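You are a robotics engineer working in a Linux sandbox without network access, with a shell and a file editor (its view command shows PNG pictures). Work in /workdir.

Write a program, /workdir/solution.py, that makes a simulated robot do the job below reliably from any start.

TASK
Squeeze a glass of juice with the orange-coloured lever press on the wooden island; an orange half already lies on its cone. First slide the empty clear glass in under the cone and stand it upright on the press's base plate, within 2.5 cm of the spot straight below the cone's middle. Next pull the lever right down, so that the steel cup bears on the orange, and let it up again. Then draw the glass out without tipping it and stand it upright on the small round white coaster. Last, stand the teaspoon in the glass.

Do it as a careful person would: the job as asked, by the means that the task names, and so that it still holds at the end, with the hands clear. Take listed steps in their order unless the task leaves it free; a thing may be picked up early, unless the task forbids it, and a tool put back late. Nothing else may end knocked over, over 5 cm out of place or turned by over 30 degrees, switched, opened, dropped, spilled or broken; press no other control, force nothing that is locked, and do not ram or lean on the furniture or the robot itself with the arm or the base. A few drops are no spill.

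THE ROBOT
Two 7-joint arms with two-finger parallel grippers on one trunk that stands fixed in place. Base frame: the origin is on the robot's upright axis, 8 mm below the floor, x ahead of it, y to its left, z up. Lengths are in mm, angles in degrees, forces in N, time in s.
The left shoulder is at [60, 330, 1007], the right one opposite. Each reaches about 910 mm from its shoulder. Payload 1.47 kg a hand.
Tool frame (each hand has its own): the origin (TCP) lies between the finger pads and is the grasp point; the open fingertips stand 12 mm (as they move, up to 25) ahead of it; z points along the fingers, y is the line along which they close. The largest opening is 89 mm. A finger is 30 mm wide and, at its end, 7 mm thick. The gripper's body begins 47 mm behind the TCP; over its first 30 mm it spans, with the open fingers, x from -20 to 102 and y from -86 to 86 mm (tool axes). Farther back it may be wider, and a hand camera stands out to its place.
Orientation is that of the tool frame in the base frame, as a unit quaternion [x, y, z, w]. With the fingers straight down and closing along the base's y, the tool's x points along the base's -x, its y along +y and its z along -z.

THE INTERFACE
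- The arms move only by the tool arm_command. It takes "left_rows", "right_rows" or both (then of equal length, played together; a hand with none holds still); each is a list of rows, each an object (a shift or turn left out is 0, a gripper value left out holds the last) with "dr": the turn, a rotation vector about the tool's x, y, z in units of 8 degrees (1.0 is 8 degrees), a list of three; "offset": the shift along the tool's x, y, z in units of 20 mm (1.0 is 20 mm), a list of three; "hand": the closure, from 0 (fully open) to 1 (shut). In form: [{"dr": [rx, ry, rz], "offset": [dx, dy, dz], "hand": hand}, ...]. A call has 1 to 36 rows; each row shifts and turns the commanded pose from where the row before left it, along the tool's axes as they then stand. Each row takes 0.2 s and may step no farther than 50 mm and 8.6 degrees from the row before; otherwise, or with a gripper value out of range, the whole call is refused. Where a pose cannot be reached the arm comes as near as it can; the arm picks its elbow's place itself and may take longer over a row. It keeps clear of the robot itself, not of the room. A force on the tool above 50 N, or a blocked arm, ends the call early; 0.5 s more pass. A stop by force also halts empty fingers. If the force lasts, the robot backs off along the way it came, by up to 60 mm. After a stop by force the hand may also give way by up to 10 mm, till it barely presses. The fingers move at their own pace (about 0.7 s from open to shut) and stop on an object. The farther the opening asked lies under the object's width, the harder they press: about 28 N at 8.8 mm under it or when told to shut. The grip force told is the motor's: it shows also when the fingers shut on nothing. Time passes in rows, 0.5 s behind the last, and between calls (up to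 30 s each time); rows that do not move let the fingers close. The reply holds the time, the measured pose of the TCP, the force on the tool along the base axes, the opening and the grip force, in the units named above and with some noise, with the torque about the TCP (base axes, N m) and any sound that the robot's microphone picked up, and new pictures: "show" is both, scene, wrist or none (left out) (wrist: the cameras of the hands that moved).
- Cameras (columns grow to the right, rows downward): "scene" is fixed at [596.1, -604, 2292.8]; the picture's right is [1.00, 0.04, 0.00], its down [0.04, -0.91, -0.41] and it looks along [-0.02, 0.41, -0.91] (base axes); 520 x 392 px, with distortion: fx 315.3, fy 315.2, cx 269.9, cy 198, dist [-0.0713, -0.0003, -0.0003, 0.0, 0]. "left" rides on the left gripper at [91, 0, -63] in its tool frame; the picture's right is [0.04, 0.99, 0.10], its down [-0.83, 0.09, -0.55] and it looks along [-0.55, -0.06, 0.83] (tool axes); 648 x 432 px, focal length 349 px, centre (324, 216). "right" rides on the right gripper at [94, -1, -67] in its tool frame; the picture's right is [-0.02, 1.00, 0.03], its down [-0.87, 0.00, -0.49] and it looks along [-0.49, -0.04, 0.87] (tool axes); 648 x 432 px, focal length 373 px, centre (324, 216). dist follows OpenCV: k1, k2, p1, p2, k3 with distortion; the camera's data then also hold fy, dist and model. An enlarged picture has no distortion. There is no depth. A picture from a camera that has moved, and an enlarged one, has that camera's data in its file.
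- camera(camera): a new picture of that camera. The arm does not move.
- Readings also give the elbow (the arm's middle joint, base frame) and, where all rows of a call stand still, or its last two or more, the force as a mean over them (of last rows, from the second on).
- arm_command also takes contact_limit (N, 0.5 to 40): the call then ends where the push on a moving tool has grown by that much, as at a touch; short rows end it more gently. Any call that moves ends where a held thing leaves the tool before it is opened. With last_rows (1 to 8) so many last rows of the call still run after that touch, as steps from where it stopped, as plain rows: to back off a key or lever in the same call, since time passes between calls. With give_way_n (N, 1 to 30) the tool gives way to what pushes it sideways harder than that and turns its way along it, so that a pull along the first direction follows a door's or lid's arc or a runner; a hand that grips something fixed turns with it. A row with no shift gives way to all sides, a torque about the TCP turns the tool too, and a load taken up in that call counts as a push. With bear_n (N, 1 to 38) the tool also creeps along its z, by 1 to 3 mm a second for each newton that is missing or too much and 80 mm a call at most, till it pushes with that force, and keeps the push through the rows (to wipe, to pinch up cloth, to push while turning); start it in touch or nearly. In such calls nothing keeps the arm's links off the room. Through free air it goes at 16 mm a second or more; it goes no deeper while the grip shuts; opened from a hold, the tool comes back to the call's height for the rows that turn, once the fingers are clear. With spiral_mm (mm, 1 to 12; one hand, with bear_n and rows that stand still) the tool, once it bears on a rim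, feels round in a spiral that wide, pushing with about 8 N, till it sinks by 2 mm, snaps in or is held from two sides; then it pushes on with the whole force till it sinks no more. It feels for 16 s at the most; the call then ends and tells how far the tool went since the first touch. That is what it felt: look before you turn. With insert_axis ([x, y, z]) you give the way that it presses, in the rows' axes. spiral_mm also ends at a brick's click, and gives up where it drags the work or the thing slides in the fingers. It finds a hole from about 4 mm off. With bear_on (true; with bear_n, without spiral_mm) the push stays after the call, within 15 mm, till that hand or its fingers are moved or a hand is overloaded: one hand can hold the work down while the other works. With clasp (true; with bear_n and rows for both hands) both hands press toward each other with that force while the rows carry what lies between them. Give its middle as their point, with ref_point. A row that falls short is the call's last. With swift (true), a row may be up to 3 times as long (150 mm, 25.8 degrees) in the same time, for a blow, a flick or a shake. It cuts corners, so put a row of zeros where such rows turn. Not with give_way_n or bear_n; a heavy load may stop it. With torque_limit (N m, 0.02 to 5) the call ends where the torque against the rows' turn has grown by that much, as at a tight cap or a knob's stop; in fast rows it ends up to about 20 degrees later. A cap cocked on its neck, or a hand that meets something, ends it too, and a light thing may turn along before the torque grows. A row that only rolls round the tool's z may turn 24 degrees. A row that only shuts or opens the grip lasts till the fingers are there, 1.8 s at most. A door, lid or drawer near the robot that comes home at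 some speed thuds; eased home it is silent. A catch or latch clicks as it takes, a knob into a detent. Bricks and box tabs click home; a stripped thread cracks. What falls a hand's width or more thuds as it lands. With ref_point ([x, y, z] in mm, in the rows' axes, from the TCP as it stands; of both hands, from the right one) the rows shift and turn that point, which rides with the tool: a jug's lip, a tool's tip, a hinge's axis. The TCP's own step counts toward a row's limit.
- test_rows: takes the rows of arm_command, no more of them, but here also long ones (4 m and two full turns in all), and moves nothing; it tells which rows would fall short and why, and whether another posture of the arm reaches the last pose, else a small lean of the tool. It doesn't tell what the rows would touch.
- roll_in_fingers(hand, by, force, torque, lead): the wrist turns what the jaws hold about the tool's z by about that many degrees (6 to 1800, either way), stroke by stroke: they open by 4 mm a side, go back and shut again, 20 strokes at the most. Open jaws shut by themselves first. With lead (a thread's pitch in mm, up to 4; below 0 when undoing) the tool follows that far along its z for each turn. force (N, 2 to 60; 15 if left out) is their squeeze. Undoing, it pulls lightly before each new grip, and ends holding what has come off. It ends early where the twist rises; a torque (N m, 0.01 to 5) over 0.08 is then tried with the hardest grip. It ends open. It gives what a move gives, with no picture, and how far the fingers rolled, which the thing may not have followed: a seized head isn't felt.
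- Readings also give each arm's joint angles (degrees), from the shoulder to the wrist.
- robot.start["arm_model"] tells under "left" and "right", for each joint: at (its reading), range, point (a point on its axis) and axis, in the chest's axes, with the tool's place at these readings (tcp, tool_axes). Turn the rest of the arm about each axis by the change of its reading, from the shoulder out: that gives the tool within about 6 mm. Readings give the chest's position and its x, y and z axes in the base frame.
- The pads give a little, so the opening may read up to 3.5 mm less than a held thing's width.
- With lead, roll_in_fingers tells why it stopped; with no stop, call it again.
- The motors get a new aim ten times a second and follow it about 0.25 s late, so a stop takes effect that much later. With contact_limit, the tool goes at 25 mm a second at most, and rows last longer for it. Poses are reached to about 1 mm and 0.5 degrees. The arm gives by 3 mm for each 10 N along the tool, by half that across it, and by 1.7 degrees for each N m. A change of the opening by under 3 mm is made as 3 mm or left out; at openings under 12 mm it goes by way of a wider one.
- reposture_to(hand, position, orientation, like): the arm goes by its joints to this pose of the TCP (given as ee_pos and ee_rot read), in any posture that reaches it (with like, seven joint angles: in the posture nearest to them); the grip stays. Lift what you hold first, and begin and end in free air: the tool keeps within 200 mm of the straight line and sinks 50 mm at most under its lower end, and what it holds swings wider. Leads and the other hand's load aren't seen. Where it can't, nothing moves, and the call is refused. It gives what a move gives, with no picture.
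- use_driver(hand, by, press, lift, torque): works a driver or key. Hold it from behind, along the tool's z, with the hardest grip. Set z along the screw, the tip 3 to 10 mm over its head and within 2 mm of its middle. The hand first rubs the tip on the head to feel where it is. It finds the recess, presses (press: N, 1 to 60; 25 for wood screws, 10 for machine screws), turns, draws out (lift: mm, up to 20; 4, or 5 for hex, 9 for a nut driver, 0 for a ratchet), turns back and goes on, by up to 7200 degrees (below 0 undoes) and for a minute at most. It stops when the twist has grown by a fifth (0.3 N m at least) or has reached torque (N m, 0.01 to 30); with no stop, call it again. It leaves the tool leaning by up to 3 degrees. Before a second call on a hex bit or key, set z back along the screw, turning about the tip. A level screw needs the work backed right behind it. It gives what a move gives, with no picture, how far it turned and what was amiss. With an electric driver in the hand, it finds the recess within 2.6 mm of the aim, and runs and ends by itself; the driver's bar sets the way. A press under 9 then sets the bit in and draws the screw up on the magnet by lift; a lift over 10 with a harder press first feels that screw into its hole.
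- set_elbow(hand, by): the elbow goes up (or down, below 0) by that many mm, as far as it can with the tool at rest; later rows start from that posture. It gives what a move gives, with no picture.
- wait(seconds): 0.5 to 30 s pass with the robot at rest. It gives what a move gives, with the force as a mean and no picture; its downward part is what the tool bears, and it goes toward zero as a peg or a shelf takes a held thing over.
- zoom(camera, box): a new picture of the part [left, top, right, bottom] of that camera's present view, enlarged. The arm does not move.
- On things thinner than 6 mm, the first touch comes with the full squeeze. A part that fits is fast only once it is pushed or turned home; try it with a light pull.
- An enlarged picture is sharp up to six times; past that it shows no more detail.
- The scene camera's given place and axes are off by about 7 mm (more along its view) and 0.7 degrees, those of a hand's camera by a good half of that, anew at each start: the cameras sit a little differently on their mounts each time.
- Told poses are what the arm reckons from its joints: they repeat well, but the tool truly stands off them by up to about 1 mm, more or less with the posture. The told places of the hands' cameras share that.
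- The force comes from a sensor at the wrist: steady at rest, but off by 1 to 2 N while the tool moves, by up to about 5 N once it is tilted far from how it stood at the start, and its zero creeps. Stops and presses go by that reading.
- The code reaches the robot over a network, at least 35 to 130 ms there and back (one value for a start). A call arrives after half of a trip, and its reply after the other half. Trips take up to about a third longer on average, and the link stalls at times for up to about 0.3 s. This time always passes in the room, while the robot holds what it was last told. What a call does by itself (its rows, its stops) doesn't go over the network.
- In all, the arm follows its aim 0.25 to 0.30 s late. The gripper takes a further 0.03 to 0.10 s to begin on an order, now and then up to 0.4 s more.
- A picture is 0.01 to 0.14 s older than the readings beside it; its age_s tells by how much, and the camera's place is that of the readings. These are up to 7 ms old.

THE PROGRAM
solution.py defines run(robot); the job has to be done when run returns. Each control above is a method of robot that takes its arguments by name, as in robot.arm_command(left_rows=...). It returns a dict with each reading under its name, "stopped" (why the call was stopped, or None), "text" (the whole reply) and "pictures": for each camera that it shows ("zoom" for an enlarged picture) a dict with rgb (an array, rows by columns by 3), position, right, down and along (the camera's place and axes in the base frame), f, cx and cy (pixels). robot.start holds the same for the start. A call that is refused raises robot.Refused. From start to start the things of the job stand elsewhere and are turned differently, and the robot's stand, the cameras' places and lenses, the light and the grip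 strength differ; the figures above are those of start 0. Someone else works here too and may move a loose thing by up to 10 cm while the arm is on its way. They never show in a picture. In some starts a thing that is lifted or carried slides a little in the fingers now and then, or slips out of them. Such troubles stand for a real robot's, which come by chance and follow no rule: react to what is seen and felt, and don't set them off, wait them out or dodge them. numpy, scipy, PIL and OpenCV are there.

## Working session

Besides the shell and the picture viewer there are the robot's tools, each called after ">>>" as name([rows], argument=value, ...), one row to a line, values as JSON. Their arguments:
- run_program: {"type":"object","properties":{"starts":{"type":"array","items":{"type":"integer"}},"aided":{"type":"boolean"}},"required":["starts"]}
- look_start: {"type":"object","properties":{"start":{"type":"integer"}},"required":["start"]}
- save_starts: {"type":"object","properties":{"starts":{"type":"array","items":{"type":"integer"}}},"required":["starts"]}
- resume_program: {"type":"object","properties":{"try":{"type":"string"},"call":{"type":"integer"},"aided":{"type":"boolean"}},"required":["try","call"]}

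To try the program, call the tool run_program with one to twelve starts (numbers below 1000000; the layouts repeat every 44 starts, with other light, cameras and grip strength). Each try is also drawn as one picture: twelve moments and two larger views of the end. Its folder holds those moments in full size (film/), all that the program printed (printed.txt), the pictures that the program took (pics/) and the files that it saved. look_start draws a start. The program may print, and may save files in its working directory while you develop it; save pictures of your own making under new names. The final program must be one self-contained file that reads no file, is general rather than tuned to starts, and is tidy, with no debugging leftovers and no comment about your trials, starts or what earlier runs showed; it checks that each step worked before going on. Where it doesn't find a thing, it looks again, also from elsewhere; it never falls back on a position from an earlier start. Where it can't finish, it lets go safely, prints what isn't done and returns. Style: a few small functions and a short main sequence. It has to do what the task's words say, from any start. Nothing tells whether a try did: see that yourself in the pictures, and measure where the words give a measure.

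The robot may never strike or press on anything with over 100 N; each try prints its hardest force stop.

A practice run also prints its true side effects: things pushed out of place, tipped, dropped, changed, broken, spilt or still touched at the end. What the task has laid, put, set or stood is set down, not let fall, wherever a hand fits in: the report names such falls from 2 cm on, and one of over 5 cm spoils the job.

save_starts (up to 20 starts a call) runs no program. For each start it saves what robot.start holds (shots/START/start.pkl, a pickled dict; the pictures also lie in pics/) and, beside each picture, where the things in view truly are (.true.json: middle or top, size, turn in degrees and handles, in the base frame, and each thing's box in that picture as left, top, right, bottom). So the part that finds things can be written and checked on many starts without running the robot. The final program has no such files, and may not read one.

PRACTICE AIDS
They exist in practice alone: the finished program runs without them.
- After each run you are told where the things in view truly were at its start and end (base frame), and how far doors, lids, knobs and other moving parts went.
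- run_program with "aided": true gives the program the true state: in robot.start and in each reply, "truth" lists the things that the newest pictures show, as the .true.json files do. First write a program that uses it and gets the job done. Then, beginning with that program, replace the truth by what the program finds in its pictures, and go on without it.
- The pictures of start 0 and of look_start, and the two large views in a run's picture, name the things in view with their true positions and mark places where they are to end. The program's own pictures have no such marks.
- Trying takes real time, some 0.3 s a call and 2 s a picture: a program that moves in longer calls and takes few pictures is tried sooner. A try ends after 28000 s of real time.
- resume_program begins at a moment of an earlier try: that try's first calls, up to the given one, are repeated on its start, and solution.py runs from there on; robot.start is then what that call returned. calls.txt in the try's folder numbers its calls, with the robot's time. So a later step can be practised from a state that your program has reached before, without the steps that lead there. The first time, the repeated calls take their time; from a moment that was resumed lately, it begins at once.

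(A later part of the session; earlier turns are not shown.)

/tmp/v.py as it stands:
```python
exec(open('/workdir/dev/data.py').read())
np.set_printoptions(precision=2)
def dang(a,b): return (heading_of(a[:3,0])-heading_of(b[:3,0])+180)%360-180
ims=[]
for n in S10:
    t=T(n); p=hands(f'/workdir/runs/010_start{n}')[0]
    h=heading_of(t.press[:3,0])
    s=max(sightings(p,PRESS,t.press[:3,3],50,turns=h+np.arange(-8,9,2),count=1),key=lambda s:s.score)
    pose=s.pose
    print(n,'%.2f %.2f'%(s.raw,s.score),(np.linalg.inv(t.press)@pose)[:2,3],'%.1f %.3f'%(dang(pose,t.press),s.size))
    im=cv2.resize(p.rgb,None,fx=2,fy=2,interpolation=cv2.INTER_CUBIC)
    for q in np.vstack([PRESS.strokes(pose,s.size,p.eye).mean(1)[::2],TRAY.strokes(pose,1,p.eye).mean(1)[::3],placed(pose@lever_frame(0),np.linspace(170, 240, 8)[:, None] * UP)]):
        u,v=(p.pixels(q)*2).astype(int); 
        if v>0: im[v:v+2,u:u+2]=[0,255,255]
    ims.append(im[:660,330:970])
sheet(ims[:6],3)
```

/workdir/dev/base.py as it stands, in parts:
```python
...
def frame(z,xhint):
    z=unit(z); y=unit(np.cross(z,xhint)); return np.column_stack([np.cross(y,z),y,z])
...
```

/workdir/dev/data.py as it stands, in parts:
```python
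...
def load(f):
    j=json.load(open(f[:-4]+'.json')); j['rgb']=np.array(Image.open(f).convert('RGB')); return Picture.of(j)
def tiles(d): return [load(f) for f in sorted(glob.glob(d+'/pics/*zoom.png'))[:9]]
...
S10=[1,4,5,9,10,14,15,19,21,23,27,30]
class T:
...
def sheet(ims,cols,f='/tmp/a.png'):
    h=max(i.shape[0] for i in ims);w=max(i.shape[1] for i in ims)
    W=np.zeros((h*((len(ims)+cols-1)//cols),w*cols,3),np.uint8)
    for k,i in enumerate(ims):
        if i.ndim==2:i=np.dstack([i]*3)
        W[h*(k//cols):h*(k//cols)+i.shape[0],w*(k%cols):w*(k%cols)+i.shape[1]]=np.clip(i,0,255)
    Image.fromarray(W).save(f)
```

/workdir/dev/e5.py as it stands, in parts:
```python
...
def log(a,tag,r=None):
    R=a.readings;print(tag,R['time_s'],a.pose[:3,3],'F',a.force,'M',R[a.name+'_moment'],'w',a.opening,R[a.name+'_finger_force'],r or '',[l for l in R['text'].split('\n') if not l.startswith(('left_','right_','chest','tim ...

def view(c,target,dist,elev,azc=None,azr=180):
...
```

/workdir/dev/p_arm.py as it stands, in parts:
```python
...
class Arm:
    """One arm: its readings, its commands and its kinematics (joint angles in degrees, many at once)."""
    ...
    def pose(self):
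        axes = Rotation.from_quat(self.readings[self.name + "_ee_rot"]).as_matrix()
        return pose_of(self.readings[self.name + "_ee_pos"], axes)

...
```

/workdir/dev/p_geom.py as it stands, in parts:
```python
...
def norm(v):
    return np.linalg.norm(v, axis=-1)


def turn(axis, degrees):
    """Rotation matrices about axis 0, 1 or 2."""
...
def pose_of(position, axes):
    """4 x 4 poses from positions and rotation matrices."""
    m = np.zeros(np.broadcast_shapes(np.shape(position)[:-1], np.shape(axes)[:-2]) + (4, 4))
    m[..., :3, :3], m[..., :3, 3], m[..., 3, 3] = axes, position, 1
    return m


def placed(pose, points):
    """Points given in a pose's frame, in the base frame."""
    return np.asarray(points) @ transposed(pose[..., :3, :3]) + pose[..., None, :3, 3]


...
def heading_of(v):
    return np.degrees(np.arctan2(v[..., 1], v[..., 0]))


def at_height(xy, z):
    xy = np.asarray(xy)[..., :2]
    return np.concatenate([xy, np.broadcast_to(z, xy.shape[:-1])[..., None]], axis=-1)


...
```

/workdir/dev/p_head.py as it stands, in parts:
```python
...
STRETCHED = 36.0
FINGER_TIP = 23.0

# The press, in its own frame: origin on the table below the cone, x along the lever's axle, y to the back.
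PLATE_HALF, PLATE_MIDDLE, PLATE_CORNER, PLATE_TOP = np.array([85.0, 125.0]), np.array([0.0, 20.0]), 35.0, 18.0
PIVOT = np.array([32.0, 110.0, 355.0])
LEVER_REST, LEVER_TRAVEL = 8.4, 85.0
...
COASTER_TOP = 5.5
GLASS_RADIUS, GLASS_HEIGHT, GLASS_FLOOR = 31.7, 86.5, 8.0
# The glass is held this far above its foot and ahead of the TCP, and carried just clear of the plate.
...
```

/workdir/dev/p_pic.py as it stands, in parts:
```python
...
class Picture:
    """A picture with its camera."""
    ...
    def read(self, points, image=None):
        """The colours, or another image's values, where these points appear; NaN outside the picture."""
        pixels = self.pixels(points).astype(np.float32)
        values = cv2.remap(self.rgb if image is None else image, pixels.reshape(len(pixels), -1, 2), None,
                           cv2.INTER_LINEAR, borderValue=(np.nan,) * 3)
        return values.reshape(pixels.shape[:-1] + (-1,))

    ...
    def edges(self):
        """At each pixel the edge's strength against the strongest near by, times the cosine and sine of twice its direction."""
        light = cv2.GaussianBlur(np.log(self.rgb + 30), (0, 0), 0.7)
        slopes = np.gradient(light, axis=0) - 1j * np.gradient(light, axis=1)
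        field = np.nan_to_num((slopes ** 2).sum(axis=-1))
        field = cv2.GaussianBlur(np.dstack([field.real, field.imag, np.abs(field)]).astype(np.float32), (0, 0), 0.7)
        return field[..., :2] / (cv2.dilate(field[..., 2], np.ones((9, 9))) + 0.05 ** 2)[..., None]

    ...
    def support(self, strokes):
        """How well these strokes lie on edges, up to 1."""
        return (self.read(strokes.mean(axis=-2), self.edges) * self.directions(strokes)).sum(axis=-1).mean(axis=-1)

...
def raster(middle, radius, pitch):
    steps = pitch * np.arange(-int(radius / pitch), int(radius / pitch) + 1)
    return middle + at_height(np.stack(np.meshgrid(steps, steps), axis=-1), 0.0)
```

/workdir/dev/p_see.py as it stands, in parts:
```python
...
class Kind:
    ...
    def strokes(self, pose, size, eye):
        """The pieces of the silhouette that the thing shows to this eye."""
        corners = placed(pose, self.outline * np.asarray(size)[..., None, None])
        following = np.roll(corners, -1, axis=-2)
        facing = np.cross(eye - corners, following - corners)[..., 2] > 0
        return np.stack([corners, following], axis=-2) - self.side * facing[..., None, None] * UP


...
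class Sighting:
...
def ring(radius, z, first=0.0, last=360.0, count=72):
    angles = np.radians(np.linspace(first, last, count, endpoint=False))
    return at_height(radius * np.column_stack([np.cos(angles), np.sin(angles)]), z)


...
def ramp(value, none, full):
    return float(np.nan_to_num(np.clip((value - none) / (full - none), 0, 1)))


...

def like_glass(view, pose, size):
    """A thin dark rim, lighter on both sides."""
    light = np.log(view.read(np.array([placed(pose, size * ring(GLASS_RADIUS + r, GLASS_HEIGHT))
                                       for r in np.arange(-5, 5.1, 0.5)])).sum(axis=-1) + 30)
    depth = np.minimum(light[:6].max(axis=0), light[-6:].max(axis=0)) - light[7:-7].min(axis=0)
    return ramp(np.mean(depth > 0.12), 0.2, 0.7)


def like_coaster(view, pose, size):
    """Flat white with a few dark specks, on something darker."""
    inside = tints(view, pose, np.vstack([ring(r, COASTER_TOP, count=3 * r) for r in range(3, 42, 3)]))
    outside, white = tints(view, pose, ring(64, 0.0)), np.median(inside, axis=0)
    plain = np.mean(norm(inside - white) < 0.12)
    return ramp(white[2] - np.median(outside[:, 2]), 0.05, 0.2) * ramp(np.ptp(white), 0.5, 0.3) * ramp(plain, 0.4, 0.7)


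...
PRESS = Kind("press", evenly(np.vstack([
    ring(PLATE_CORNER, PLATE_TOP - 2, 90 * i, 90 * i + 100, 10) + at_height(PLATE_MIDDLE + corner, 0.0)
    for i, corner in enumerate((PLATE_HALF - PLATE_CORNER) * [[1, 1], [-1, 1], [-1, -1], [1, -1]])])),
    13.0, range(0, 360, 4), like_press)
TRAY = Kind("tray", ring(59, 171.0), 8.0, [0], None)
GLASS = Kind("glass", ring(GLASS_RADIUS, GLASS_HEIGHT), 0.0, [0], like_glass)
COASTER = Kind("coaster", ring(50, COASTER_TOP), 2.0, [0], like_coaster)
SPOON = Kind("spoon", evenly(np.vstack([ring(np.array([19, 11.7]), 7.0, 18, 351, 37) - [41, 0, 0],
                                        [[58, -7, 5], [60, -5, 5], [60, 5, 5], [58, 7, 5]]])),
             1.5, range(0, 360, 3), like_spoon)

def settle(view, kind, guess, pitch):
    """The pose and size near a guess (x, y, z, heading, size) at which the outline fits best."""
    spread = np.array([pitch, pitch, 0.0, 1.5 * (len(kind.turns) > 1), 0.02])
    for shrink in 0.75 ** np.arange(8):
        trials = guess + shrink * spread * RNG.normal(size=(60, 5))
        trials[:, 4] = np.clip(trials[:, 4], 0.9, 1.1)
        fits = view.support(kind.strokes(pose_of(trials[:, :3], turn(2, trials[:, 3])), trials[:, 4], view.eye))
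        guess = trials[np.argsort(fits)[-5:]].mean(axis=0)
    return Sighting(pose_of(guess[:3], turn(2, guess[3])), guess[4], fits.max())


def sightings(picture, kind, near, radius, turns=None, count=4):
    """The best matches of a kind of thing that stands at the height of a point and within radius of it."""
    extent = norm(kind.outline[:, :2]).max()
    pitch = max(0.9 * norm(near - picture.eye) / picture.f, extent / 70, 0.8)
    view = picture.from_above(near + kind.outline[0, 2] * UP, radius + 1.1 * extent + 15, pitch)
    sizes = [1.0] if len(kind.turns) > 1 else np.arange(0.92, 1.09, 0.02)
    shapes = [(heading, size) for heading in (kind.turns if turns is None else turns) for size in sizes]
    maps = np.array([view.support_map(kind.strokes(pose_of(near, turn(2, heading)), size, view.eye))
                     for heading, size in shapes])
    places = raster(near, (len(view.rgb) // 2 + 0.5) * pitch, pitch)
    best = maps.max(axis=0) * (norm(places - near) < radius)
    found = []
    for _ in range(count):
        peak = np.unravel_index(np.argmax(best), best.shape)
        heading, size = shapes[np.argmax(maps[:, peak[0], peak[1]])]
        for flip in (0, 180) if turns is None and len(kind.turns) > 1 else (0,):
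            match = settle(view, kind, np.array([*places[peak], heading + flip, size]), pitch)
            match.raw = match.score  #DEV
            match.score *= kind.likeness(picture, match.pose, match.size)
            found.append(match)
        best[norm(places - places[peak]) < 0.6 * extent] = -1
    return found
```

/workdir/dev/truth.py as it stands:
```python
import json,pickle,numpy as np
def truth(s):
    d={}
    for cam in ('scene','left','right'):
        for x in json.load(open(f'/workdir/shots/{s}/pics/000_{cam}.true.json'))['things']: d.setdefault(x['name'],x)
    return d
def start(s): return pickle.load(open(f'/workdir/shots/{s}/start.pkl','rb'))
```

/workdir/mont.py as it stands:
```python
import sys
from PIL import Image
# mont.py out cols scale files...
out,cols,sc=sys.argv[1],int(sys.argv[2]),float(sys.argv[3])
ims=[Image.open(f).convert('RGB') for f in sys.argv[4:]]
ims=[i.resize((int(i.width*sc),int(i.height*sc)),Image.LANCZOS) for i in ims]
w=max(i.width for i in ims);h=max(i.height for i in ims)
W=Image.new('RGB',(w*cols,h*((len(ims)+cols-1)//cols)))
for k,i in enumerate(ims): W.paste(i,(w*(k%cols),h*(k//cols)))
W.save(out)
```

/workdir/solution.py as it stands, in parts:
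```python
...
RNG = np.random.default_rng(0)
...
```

View /tmp/a.png

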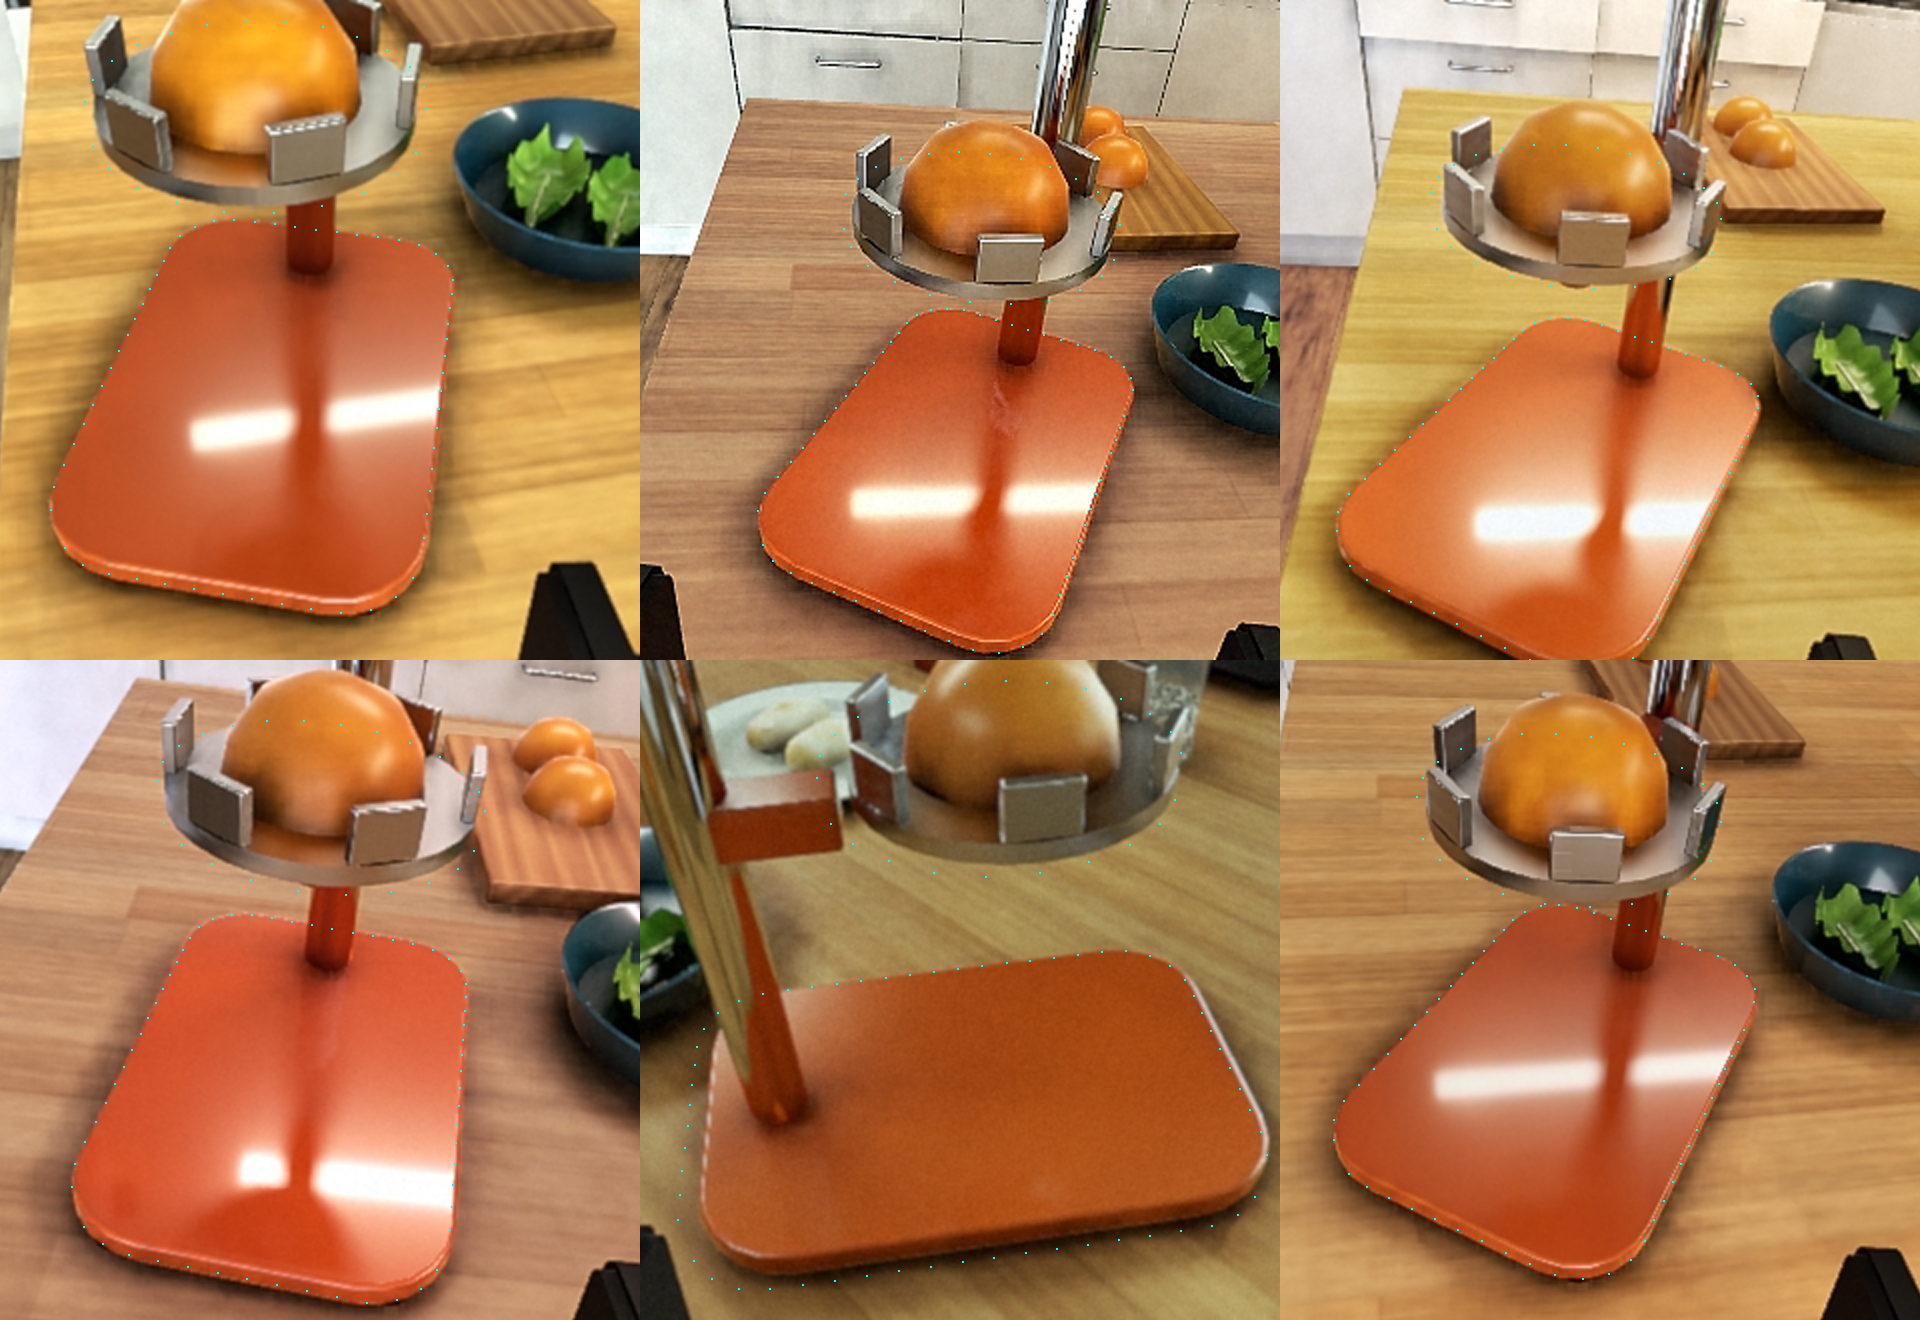

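```bash
cd /workdir && python3 - <<'E'
s=open('dev/p_pic.py').read()
s=s.replace('''        light = cv2.GaussianBlur(np.log(self.rgb + 30), (0, 0), 0.7)
''','''        light = cv2.GaussianBlur(np.log(self.rgb + 30), (0, 0), 0.7)
        light -= 0.5 * light.mean(axis=-1, keepdims=True)
''').replace('0.05 ** 2','0.03 ** 2')
open('dev/p_pic.py','w').write(s)
s=open('dev/p_see.py').read()
s=s.replace('PLATE_TOP - 2, 90','PLATE_TOP - 1, 90').replace('    13.0, range','    10.0, range')
s=s.replace('''    sizes = [1.0] if len(kind.turns) > 1 else np.arange(0.92, 1.09, 0.02)
''','''    sizes = 1 + raster(np.zeros(3), 0.065, 1.6 * pitch / extent)[0, :, 0]
''')
open('dev/p_see.py','w').write(s)
E
python3 /tmp/v.py
```

```text
1 0.65 0.66 [-9.62 -1.26] 0.6 0.980
4 0.70 0.69 [ 0.66 -1.62] -0.2 0.979
5 0.61 0.60 [-6.19  3.8 ] 0.2 0.987
9 0.69 0.68 [0.02 3.4 ] -0.4 0.989
10 0.61 0.61 [-2.51  5.23] -0.4 0.959
14 0.62 0.62 [-0.73  0.07] -0.2 0.990
15 0.63 0.64 [-2.62 -0.86] -0.1 0.986
19 0.66 0.65 [-3.2  -0.09] 0.6 0.959
21 0.69 0.64 [-3.04  3.14] -0.5 0.988
23 0.64 0.64 [-4.6   3.69] 0.0 0.994
27 0.61 0.62 [-4.51 -4.93] -0.5 0.994
30 0.60 0.59 [0.97 5.62] 0.2 1.006
```

```bash
cd /workdir && cat > /tmp/w.py <<'E'
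exec(open('/workdir/dev/data.py').read())
ims=[]
for n in (1,7,18,28,29,26):
    d=start(n)
    for h in ('left','right'):
        a=Arm(None,h,d); p=Picture.of(d['pictures'][h])
        y,z=np.meshgrid(np.arange(-80,80,.25),np.arange(50,-50,-.25))
        pts=placed(a.pose,np.stack([0*y+11.5,y,z],-1).reshape(-1,3)).reshape(y.shape+(3,))
        im=np.nan_to_num(p.read(pts)); im=255*(im/255)**.5
        im[::40,::4]=[255,0,0]; im[::4,::40]=[255,0,0]
        ims.append(im); print(a.opening,end=' ')
sheet(ims,3)
E
python3 /tmp/w.py
```

```text
88.8 88.8 88.8 88.8 88.8 88.8 88.9 88.9 88.8 88.8 88.9 88.9 
```

View /tmp/a.png

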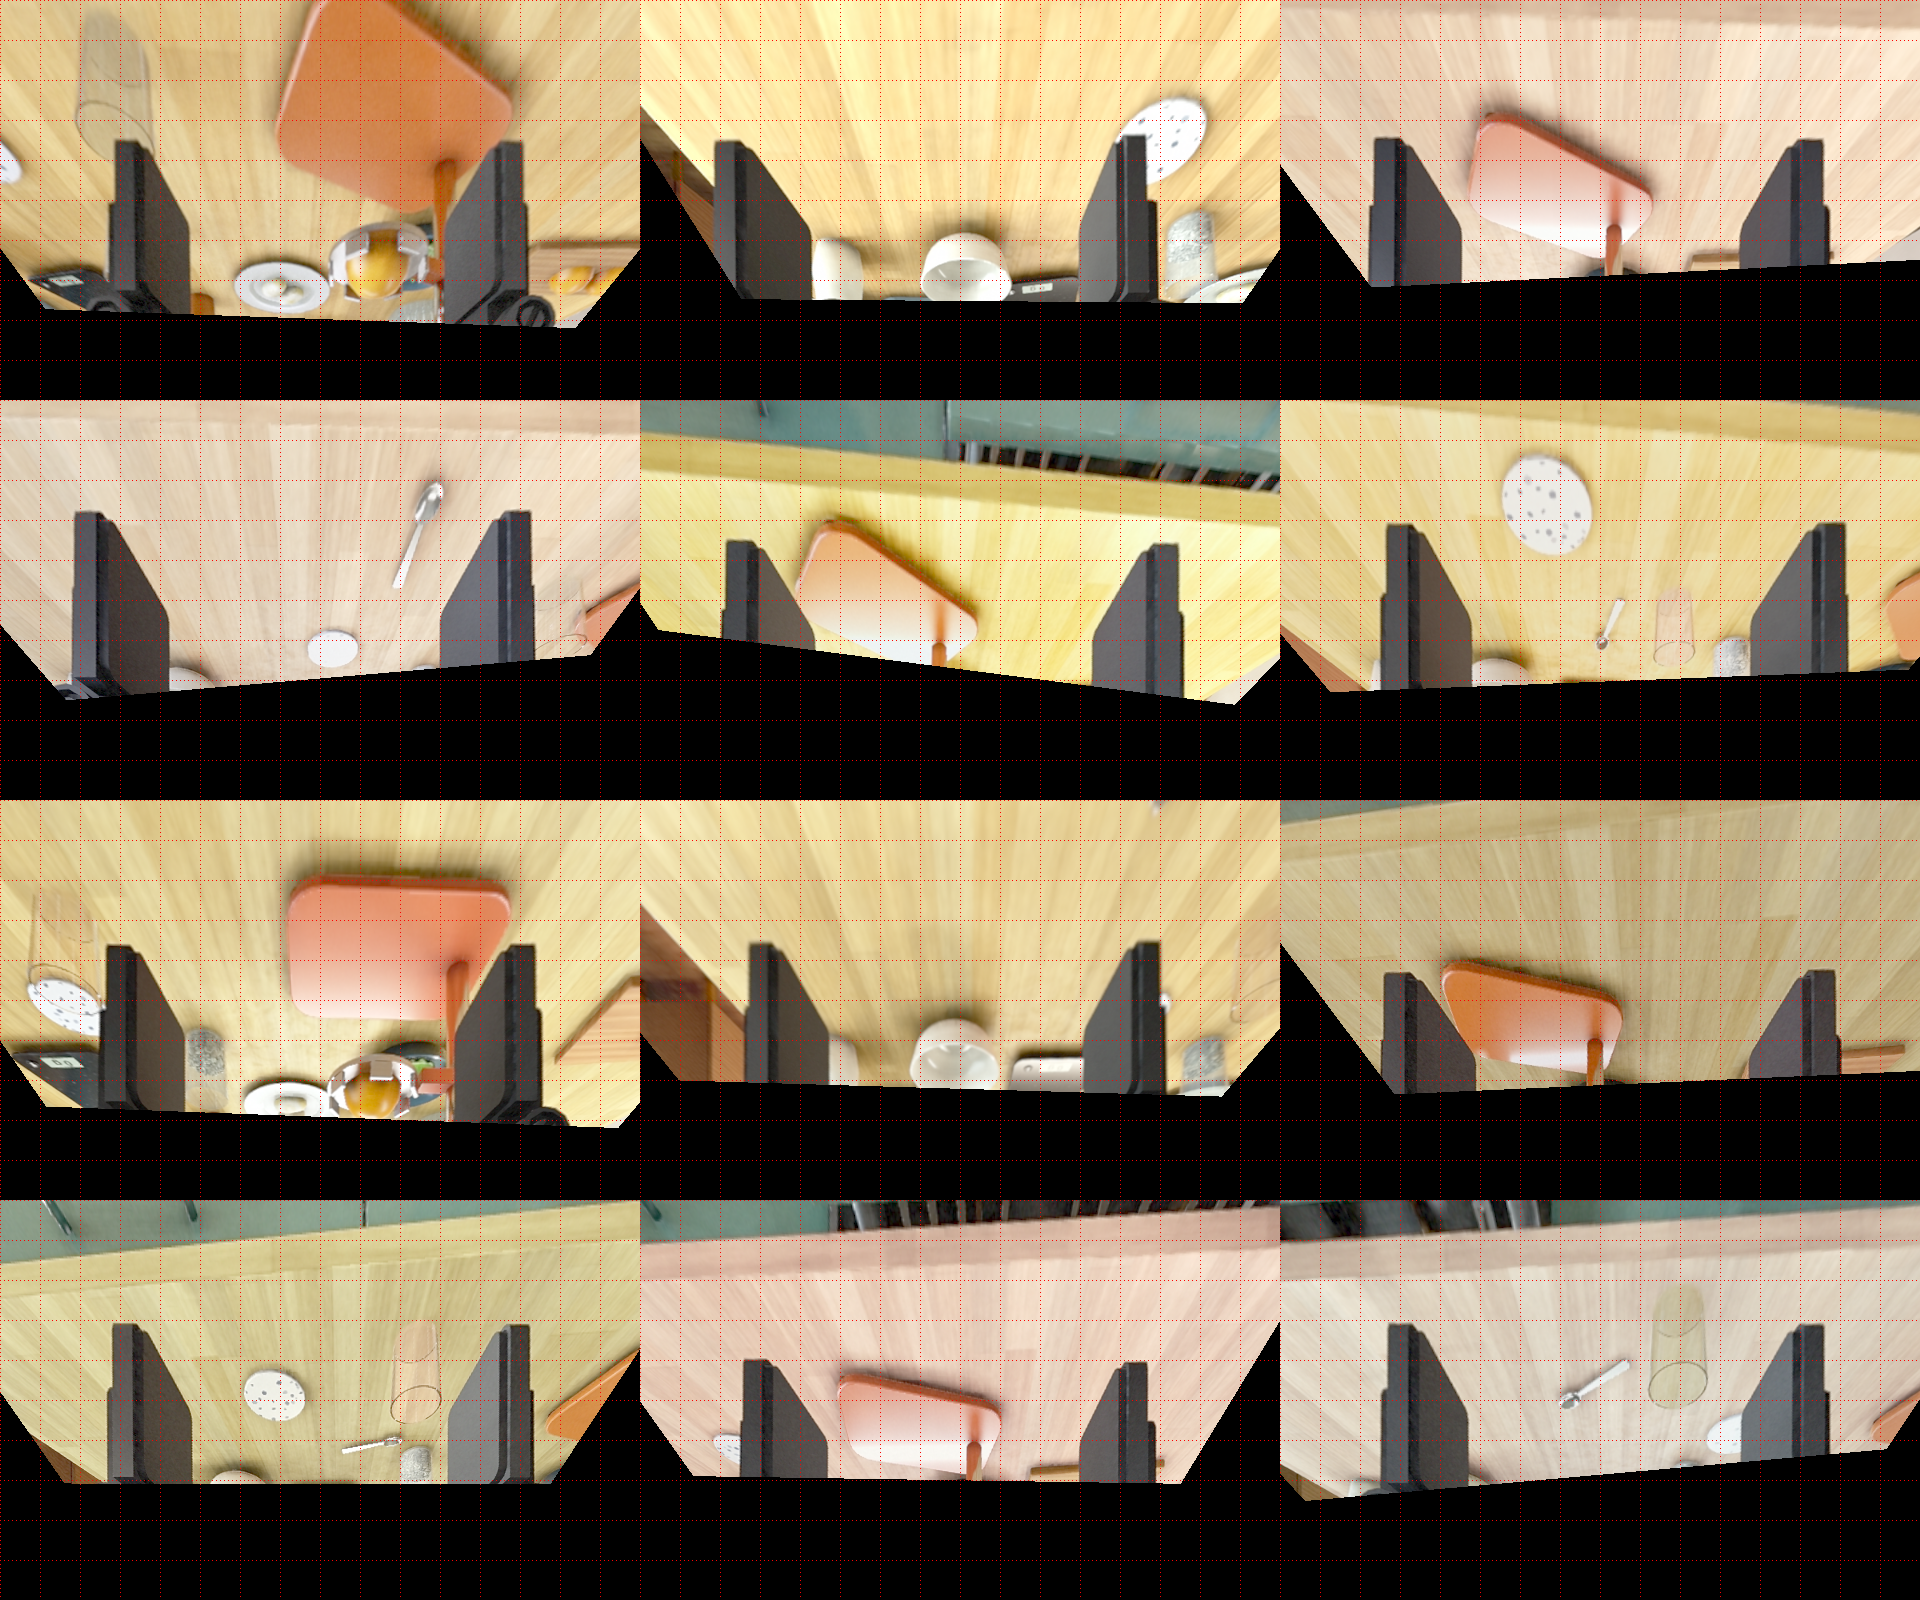

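```bash
cd /workdir && cat > dev/t_finger.py <<'E'
exec(open('/workdir/dev/data.py').read())
np.set_printoptions(precision=2)
def climb(score,guess,spread,count=60,rounds=8):
    for shrink in 0.75**np.arange(rounds):
        trials=guess+shrink*spread*RNG.normal(size=(count,len(guess))); fits=score(trials); guess=trials[np.argsort(fits)[-5:]].mean(0)
    return guess,fits.max()
def model(p):
    yo,zt,zp,yi,xf=p
    L=[([15,yo,2],[15,yo,zt-2],[0,1,0]),([15,yo-1,zt],[15,yo-4,zt],[0,0,1.4]),([10,yi,zp],[-10,yi,zp],[0,-1,0.5]),([-xf,yi,5],[-xf,yi,-8],[0,-1,0])]
    pts=np.vstack([np.linspace(a,b,8) for a,b,_ in L]); out=np.vstack([np.tile(o,(8,1)) for *_,o in L])
    return np.vstack([pts,pts*[1,-1,1]]),np.vstack([out,out*[1,-1,1]])
D=[]
for n in range(32):
    d=start(n)
    for h in ('left','right'):
        a=Arm(None,h,d); p=Picture.of(d['pictures'][h]); D.append((n,h,a.pose,p,np.sqrt(np.minimum(p.rgb.max(-1),150)/150)))
def contrast(d,par,sh,offs=(0.4,1.0,2.5)):
    pts,out=model(par); _,_,tool,p,light=d
    return sum(np.nan_to_num(p.read(placed(tool,pts+o*out-sh[:,None]),light)-p.read(placed(tool,pts-o*out-sh[:,None]),light)).mean((1,2)) for o in offs)/len(offs)
par=np.array([50.5,12,11,44.4,15])
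for it in range(4):
    R=[climb(lambda s:contrast(d,par,s),np.zeros(3),np.full(3,4.),400,14) for d in D]
    S=np.array([r[0] for r in R]); C=np.array([r[1] for r in R]); print(par,'mean',S.mean(0),'std',S.std(0),C.mean(),np.sort(C)[:5])
    S0=S-np.median(S,0)*0
    good=np.flatnonzero(C>np.median(C))
    par,_=climb(lambda ps:np.array([np.mean([contrast(D[i],q,S0[[i]],(0.4,))[0] for i in good]) for q in ps]),par,np.array([.5,0.,.5,0,.7]),30,6)
for d,s,c in zip(D,S,C):
    if d[0] in S10: print(d[0],d[1],s,d[3].axes.T@d[2][:3,:3]@s,'%.2f'%c)
import pickle;pickle.dump({(d[0],d[1]):s for d,s in zip(D,S)},open('/tmp/cal.pkl','wb'))
E
python3 dev/t_finger.py
cat > /tmp/v.py <<'E'
exec(open('/workdir/dev/data.py').read())
import pickle;cal=pickle.load(open('/tmp/cal.pkl','rb'))
np.set_printoptions(precision=1)
def dang(a,b): return (heading_of(a[:3,0])-heading_of(b[:3,0])+180)%360-180
def chands(n):
    out=[];d=start(n)
    for f in sorted(glob.glob(f'/workdir/runs/010_start{n}/pics/*_left.png')+glob.glob(f'/workdir/runs/010_start{n}/pics/*_right.png')):
        if '000_' in f: continue
        h='left' if 'left' in f else 'right'; p=load(f); p0=Picture.of(d['pictures'][h])
        p.eye=p.eye+p.axes@p0.axes.T@Arm(None,h,d).pose[:3,:3]@cal[n,h]; out.append(p)
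    return out
for n in S10:
    t=T(n); P=chands(n)
    h=heading_of(t.press[:3,0])
    s=max(sightings(P[0],PRESS,t.press[:3,3],50,turns=h+np.arange(-8,9,2),count=1),key=lambda s:s.score)
    print(n,'%.2f %.2f'%(s.raw,s.score),(np.linalg.inv(t.press)@s.pose)[:2,3],'%.1f %.3f'%(dang(s.pose,t.press),s.size),end=' | ')
    s=max(sightings(P[1],COASTER,at_height(t.coaster,t.table),130),key=lambda s:s.score)
    print('%.2f %.2f'%(s.raw,s.score),(s.pose[:3,3]-t.coaster)[:2],'%.3f'%(s.size*100/t.csize),end=' | ')
    s=max(sightings(P[-1],GLASS,t.glass,130),key=lambda s:s.score)
    print('%.2f %.2f'%(s.raw,s.score),(s.pose[:3,3]-t.glass)[:2],'%.3f'%(s.size*GLASS_HEIGHT/t.gsize[2]))
E
python3 /tmp/v.py
```

```text
[50.5 12.  11.  44.4 15. ] mean [-1.33  0.66  2.95] std [3.25 2.33 4.87] 0.41191882 [0.16 0.26 0.27 0.3  0.34]
[50.75 12.   12.41 44.4  15.25] mean [-1.42  0.87  3.01] std [3.09 2.27 4.78] 0.4664005 [0.16 0.28 0.28 0.32 0.39]
[50.92 12.   12.99 44.4  15.4 ] mean [-1.36  0.89  3.12] std [3.07 2.29 4.82] 0.4829976 [0.17 0.27 0.3  0.33 0.41]
[50.97 12.   13.11 44.4  15.4 ] mean [-1.33  0.87  3.14] std [3.07 2.32 4.82] 0.48404646 [0.18 0.27 0.3  0.33 0.41]
1 left [ 3.38  0.44 -2.79] [ 0.48 -1.23 -4.2 ] 0.52
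1 right [-0.76  6.85  1.38] [ 6.82 -0.12  1.73] 0.48
4 left [-6.22  3.    9.65] [ 3.02  0.77 11.45] 0.42
4 right [ 1.05 -0.61  0.01] [-0.51 -0.97 -0.52] 0.55
5 left [-0.84 -0.26  7.38] [-0.17 -3.12  6.75] 0.33
5 right [-0.92  1.11 -2.98] [ 0.95  2.33 -2.15] 0.50
9 left [-1.04 -2.9   3.06] [-2.87 -0.78  3.16] 0.56
9 right [-2.26  1.53 -0.47] [1.27 2.32 0.84] 0.48
10 left [ 3.77  3.54 -2.71] [ 3.22 -1.69 -4.56] 0.58
10 right [-0.91  0.18  1.68] [ 0.13 -0.22  1.9 ] 0.56
14 left [-2.24 -0.7   7.71] [-0.14 -2.68  7.6 ] 0.41
14 right [-0.7   0.18  2.94] [ 0.06 -1.04  2.84] 0.48
15 left [-2.52 -3.26  0.62] [-3.19  2.05  1.73] 0.27
15 right [-3.73  3.31  1.74] [3.46 1.98 3.47] 0.45
19 left [5.17 2.36 6.67] [ 3.21 -7.4   3.42] 0.18
19 right [ 4.71  1.01 -5.79] [ 0.9  -0.43 -7.47] 0.41
21 left [-7.2  -2.07  5.64] [-2.34  3.42  8.41] 0.52
21 right [-5.97  1.92  0.88] [2.09 4.42 4.02] 0.51
23 left [-0.42 -0.9   2.7 ] [-0.84 -0.96  2.58] 0.30
23 right [-1.46  1.79 -1.1 ] [ 1.67  1.91 -0.29] 0.48
27 left [-0.61  0.37  6.9 ] [ 0.32 -2.52  6.46] 0.50
27 right [-0.72  2.17 10.87] [ 1.66 -5.67  9.4 ] 0.61
30 left [-0.62  3.25  6.33] [ 3.36 -2.22  5.89] 0.46
30 right [-4.14 -0.3   4.56] [-0.38  1.64  5.93] 0.49
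1 0.64 0.65 [-2.8  0.3] 0.6 0.977 | 0.85 0.85 [-2.3  0.5] 0.987 | 0.61 0.61 [-2.5  1.4] 0.987
4 0.70 0.69 [-0.3 -0.7] -0.2 0.983 | 0.81 0.81 [-1.3 -0.6] 0.987 | 0.74 0.74 [-0.8 -0.6] 0.971
5 0.61 0.60 [-3.7  1.2] 0.3 0.986 | 0.86 0.86 [0.4 2.1] 0.996 | 0.68 0.68 [1.1 2.8] 0.969
9 0.69 0.69 [1.9 0.7] -0.5 0.982 | 0.85 0.85 [ 0.8 -0.4] 0.988 | 0.70 0.70 [1.8 3.2] 0.973
10 0.61 0.60 [-1.   1.4] -0.2 0.973 | 0.84 0.84 [-0.8  1.3] 0.992 | 0.59 0.59 [0.6 0. ] 0.987
14 0.63 0.62 [-1.2  1.5] -0.1 0.985 | 0.84 0.84 [ 0.4 -1.9] 0.987 | 0.68 0.68 [ 2.3 -0.2] 0.991
15 0.63 0.65 [ 1.5 -1.8] 0.1 0.973 | 0.84 0.84 [-1.5 -0.3] 0.991 | 0.52 0.52 [ 0.1 -1.5] 0.979
19 0.66 0.66 [-2.3  0.7] 0.5 0.977 | 0.86 0.86 [-0.6  0.6] 0.984 | 0.66 0.66 [-0.2  1.4] 0.978
21 0.68 0.69 [-0.2 -2.3] -0.4 0.968 | 0.87 0.87 [ 0.  -1.7] 0.983 | 0.69 0.69 [47.6 18.3] 1.102
23 0.64 0.64 [-2.   2.1] 0.0 0.990 | 0.86 0.86 [1.9 1.6] 1.000 | 0.62 0.62 [0.1 2.1] 0.997
27 0.61 0.62 [-0.3  1.5] -0.5 0.983 | 0.84 0.84 [0.2 0.8] 0.991 | 0.69 0.69 [0.7 1.6] 0.997
30 0.59 0.61 [0.3 7.2] 0.3 0.981 | 0.83 0.83 [0.7 2. ] 0.988 | 0.66 0.66 [0.6 3.5] 0.997
```

```bash
cd /workdir && ls runs/010_start21 runs/010_start21/pics | head -60; cat runs/010_start21/printed.txt; for f in runs/010_start21/*.txt; do echo $f; head -c 1500 $f; done; python3 mont.py /tmp/a.png 2 1 runs/010_start21/pics/000_right.png $(ls runs/010_start21/pics/*_left.png runs/010_start21/pics/*_right.png | grep -v 000_ | sort)
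```

```text
runs/010_start21:
calls.txt
film
film.png
pics
printed.txt
solution.py

runs/010_start21/pics:
000_left.json
000_left.png
000_right.json
000_right.png
000_scene.json
000_scene.png
001_zoom.json
001_zoom.png
002_zoom.json
002_zoom.png
003_zoom.json
003_zoom.png
004_zoom.json
004_zoom.png
005_zoom.json
005_zoom.png
006_zoom.json
006_zoom.png
007_zoom.json
007_zoom.png
008_zoom.json
008_zoom.png
009_zoom.json
009_zoom.png
011_right.json
011_right.png
014_right.json
014_right.png
016_right.json
016_right.png
r  [-0.4 -0.2  0.5] [ 0.2 -0.   0.1];r  [-0.7 -0.5 -0.2] [-0.   0.1 -0.1];noview
r  [ 0.3 -0.4 -0.2] [ 0.2 -0.  -0.1];runs/010_start21/calls.txt
1 0.0 s zoom
2 0.1 s zoom
3 0.1 s zoom
4 0.2 s zoom
5 0.2 s zoom
6 0.3 s zoom
7 0.3 s zoom
8 0.4 s zoom
9 0.4 s zoom
10 4.6 s arm_command
11 4.7 s camera
12 7.2 s arm_command
13 7.2 s camera
14 10.8 s arm_command
15 10.8 s camera
runs/010_start21/printed.txt
r  [-0.4 -0.2  0.5] [ 0.2 -0.   0.1];r  [-0.7 -0.5 -0.2] [-0.   0.1 -0.1];noview
r  [ 0.3 -0.4 -0.2] [ 0.2 -0.  -0.1];
```

View /tmp/a.png

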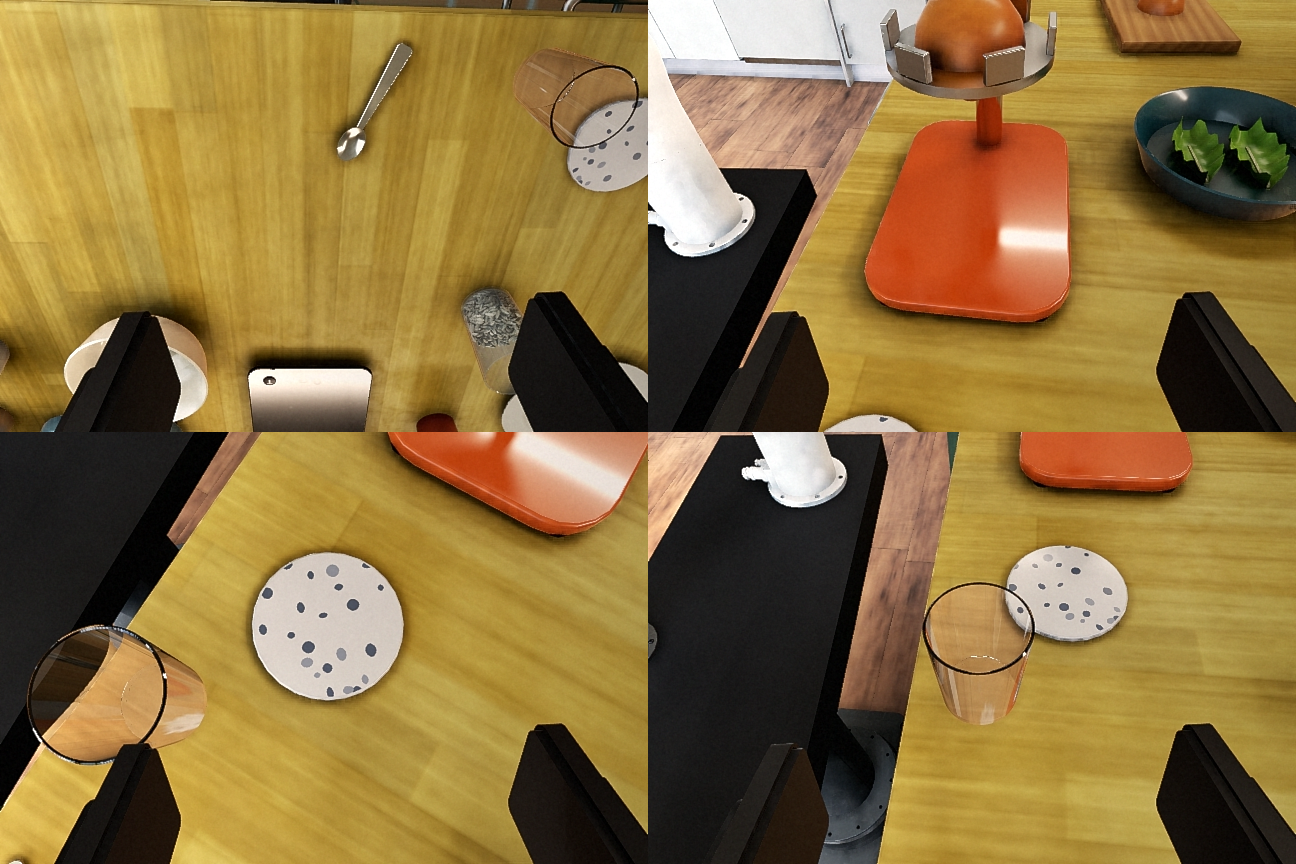

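```bash
cd /workdir && python3 - <<'E'
s=open('dev/p_see.py').read()
a=s.index('def like_glass'); b=s.index('def like_coaster')
s=s[:a]+'''def like_glass(view, pose, size):
    """A thin dark rim with much the same colours on both sides."""
    rings = [placed(pose, size * ring(GLASS_RADIUS + r, GLASS_HEIGHT)) for r in np.arange(-4, 4.1, 0.5)]
    colours = np.log(view.read(np.array(rings)) + 10)
    light = colours.mean(axis=-1)
    depth = np.minimum(light[:5].max(axis=0), light[-5:].max(axis=0)) - light[5:-5].min(axis=0)
    clear = np.mean(norm(colours[0] - colours[-1]) < 0.7)
    return ramp(np.mean(np.clip(np.nan_to_num(depth), 0, 0.5)), 0.05, 0.35) * ramp(clear, -0.15, 0.5)


'''+s[b:]
a=s.index('def settle'); b=s.index('def sightings')
s=s[:a]+'''def climb(merit, guess, spread, count=60, rounds=8):
    """The values near a guess with the greatest merit, found by ever narrower chance trials, and that merit."""
    for shrink in 0.75 ** np.arange(rounds):
        trials = guess + shrink * np.multiply(spread, RNG.normal(size=(count, len(guess))))
        merits = merit(trials)
        guess = trials[np.argsort(merits)[-5:]].mean(axis=0)
    return guess, merits.max()


def camera_error(picture, tool):
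    """How far a hand's camera sits from its told place, in the tool's axes, judged by the open fingers."""
    light = np.sqrt(np.minimum(picture.rgb.max(axis=-1) / 150, 1))
    edge = np.vstack([np.linspace(a, b, 8) * [1, side, 1] for side in (1, -1) for a, b, _ in FINGER_EDGES])
    outward = np.vstack([np.tile(out, (8, 1)) * [1, side, 1] for side in (1, -1) for _, _, out in FINGER_EDGES])

    def contrast(errors):
        steps = [picture.read(placed(tool, edge + gap * outward - errors[:, None]), light)
                 - picture.read(placed(tool, edge - gap * outward - errors[:, None]), light) for gap in (0.4, 1, 2.5)]
        return np.nan_to_num(steps).mean(axis=(0, 2, 3)) - (norm(errors) / 100) ** 2
    return climb(contrast, np.zeros(3), 4.0, 400, 14)


def settle(view, kind, guess, pitch):
    """The sighting near a guess (x, y, z, heading, size) at which the outline fits best."""
    def fit(trials):
        return view.support(kind.strokes(pose_of(trials[:, :3], turn(2, trials[:, 3])), trials[:, 4], view.eye))
    best, score = climb(fit, guess, [pitch, pitch, 0.0, 1.5 * (len(kind.turns) > 1), 0.015])
    return Sighting(pose_of(best[:3], turn(2, best[3])), best[4], score)


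'''+s[b:]
open('dev/p_see.py','w').write(s)
s=open('dev/p_head.py').read()
s=s.replace('FINGER_TIP = 23.0\n','''FINGER_TIP = 23.0
# The silhouette of an open finger in its camera: lines (from, to, outward) in the tool's frame.
FINGER_EDGES = [([16.3, 51, -1], [16.3, 51, 7], [0, 1, 0]), ([16.3, 50, 9], [16.3, 47, 9], [0, 0, 1.4]),
                ([11.3, 44.4, 10], [-8.7, 44.4, 10], [0, -1, 0.5]), ([-14, 44.4, 2], [-14, 44.4, -11], [0, -1, 0])]
''').replace('31.7, 86.5','31.3, 86.0')
open('dev/p_head.py','w').write(s)
E
cat >> dev/data.py <<'E'
def dang(a,b): return (heading_of(a[:3,0])-heading_of(b[:3,0])+180)%360-180
def ground(p,px,z):
    r=p.axes@np.r_[(np.array(px)-p.centre)/p.f,1]; return p.eye+r*(z-p.eye[2])/r[2]
E
cat > dev/t_tiles.py <<'E'
exec(open('/workdir/dev/data.py').read())
cv2.setNumThreads(1)
for n in map(int,sys.argv[1:]):
    t=T(n); P=tiles(f'/workdir/runs/010_start{n}'); out=f'{n}'
    for kind,true in ((GLASS,t.glass),(COASTER,t.coaster),(SPOON,t.spoon_mid)):
        F=[];t0=time.time()
        for p in P:
            c=ground(p,p.size/2,900)
            if norm(c[:2]-[400,-200])<1100 and (c-p.eye)@p.axes[:,2]>0: F+=sightings(p,kind,c,min(450,norm(ground(p,p.size,900)-c)))
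        F.sort(key=lambda s:-s.score); d=[norm((s.pose[:3,3]-true)[:2]) for s in F]
        ok=[s for s,e in zip(F,d) if e<50 and (kind is not SPOON or abs(dang(s.pose,t.spoon))<20)]; bad=[s for s in F if not any(s is o for o in ok)]
        out+=f' | {kind.name} '+('%.2f/%.2f s%.2f'%(ok[0].score,ok[0].raw,ok[0].size) if ok else 'MISS')+' false %.2f/%.2f %s %.0fs'%(bad[0].score,bad[0].raw,bad[0].pose[:2,3].round(),time.time()-t0)
    print(out,flush=True)
E
export OMP_NUM_THREADS=1; python3 dev/t_tiles.py 1 4 5 9 10 14 & python3 dev/t_tiles.py 15 19 21 23 27 30; wait
```

```text
1 | glass 0.60/0.60 s1.02 false 0.07/0.22 [ 391. -300.] 1s | coaster 0.82/0.82 s1.04 false 0.19/0.25 [ 805. -364.] 1s | spoon 0.61/0.61 s1.02 false 0.40/0.40 [ 478. -202.] 56s
15 | glass MISS false 0.05/0.33 [1106. -981.] 1s | coaster 0.82/0.82 s1.00 false 0.31/0.31 [   0. -395.] 1s | spoon 0.46/0.46 s1.01 false 0.32/0.32 [  90. -904.] 65s
19 | glass 0.65/0.65 s0.97 false 0.05/0.28 [-124. -254.] 1s | coaster 0.78/0.78 s1.05 false 0.39/0.39 [ 31. 126.] 1s | spoon 0.64/0.64 s1.00 false 0.36/0.37 [-190. -710.] 47s
21 | glass 0.68/0.68 s1.00 false 0.25/0.40 [ 620. -115.] 3s | coaster 0.86/0.86 s0.99 false 0.38/0.38 [ 91. 319.] 4s | spoon 0.49/0.49 s0.98 false 0.38/0.38 [ 211. -473.] 308s
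23 | glass MISS false 0.07/0.32 [-25. 187.] 1s | coaster 0.76/0.76 s1.00 false 0.40/0.40 [  49. -420.] 1s | spoon 0.53/0.53 s0.97 false 0.43/0.46 [ -69. -652.] 46s
27 | glass 0.58/0.58 s1.01 false 0.06/0.43 [864. 118.] 1s | coaster 0.58/0.58 s1.02 false 0.35/0.35 [ 85. 273.] 1s | spoon MISS false 0.26/0.49 [960. 808.] 69s
Still running in the background as job /tmp/bash_jobs.1000/101315688e67 (pid 2568).
```

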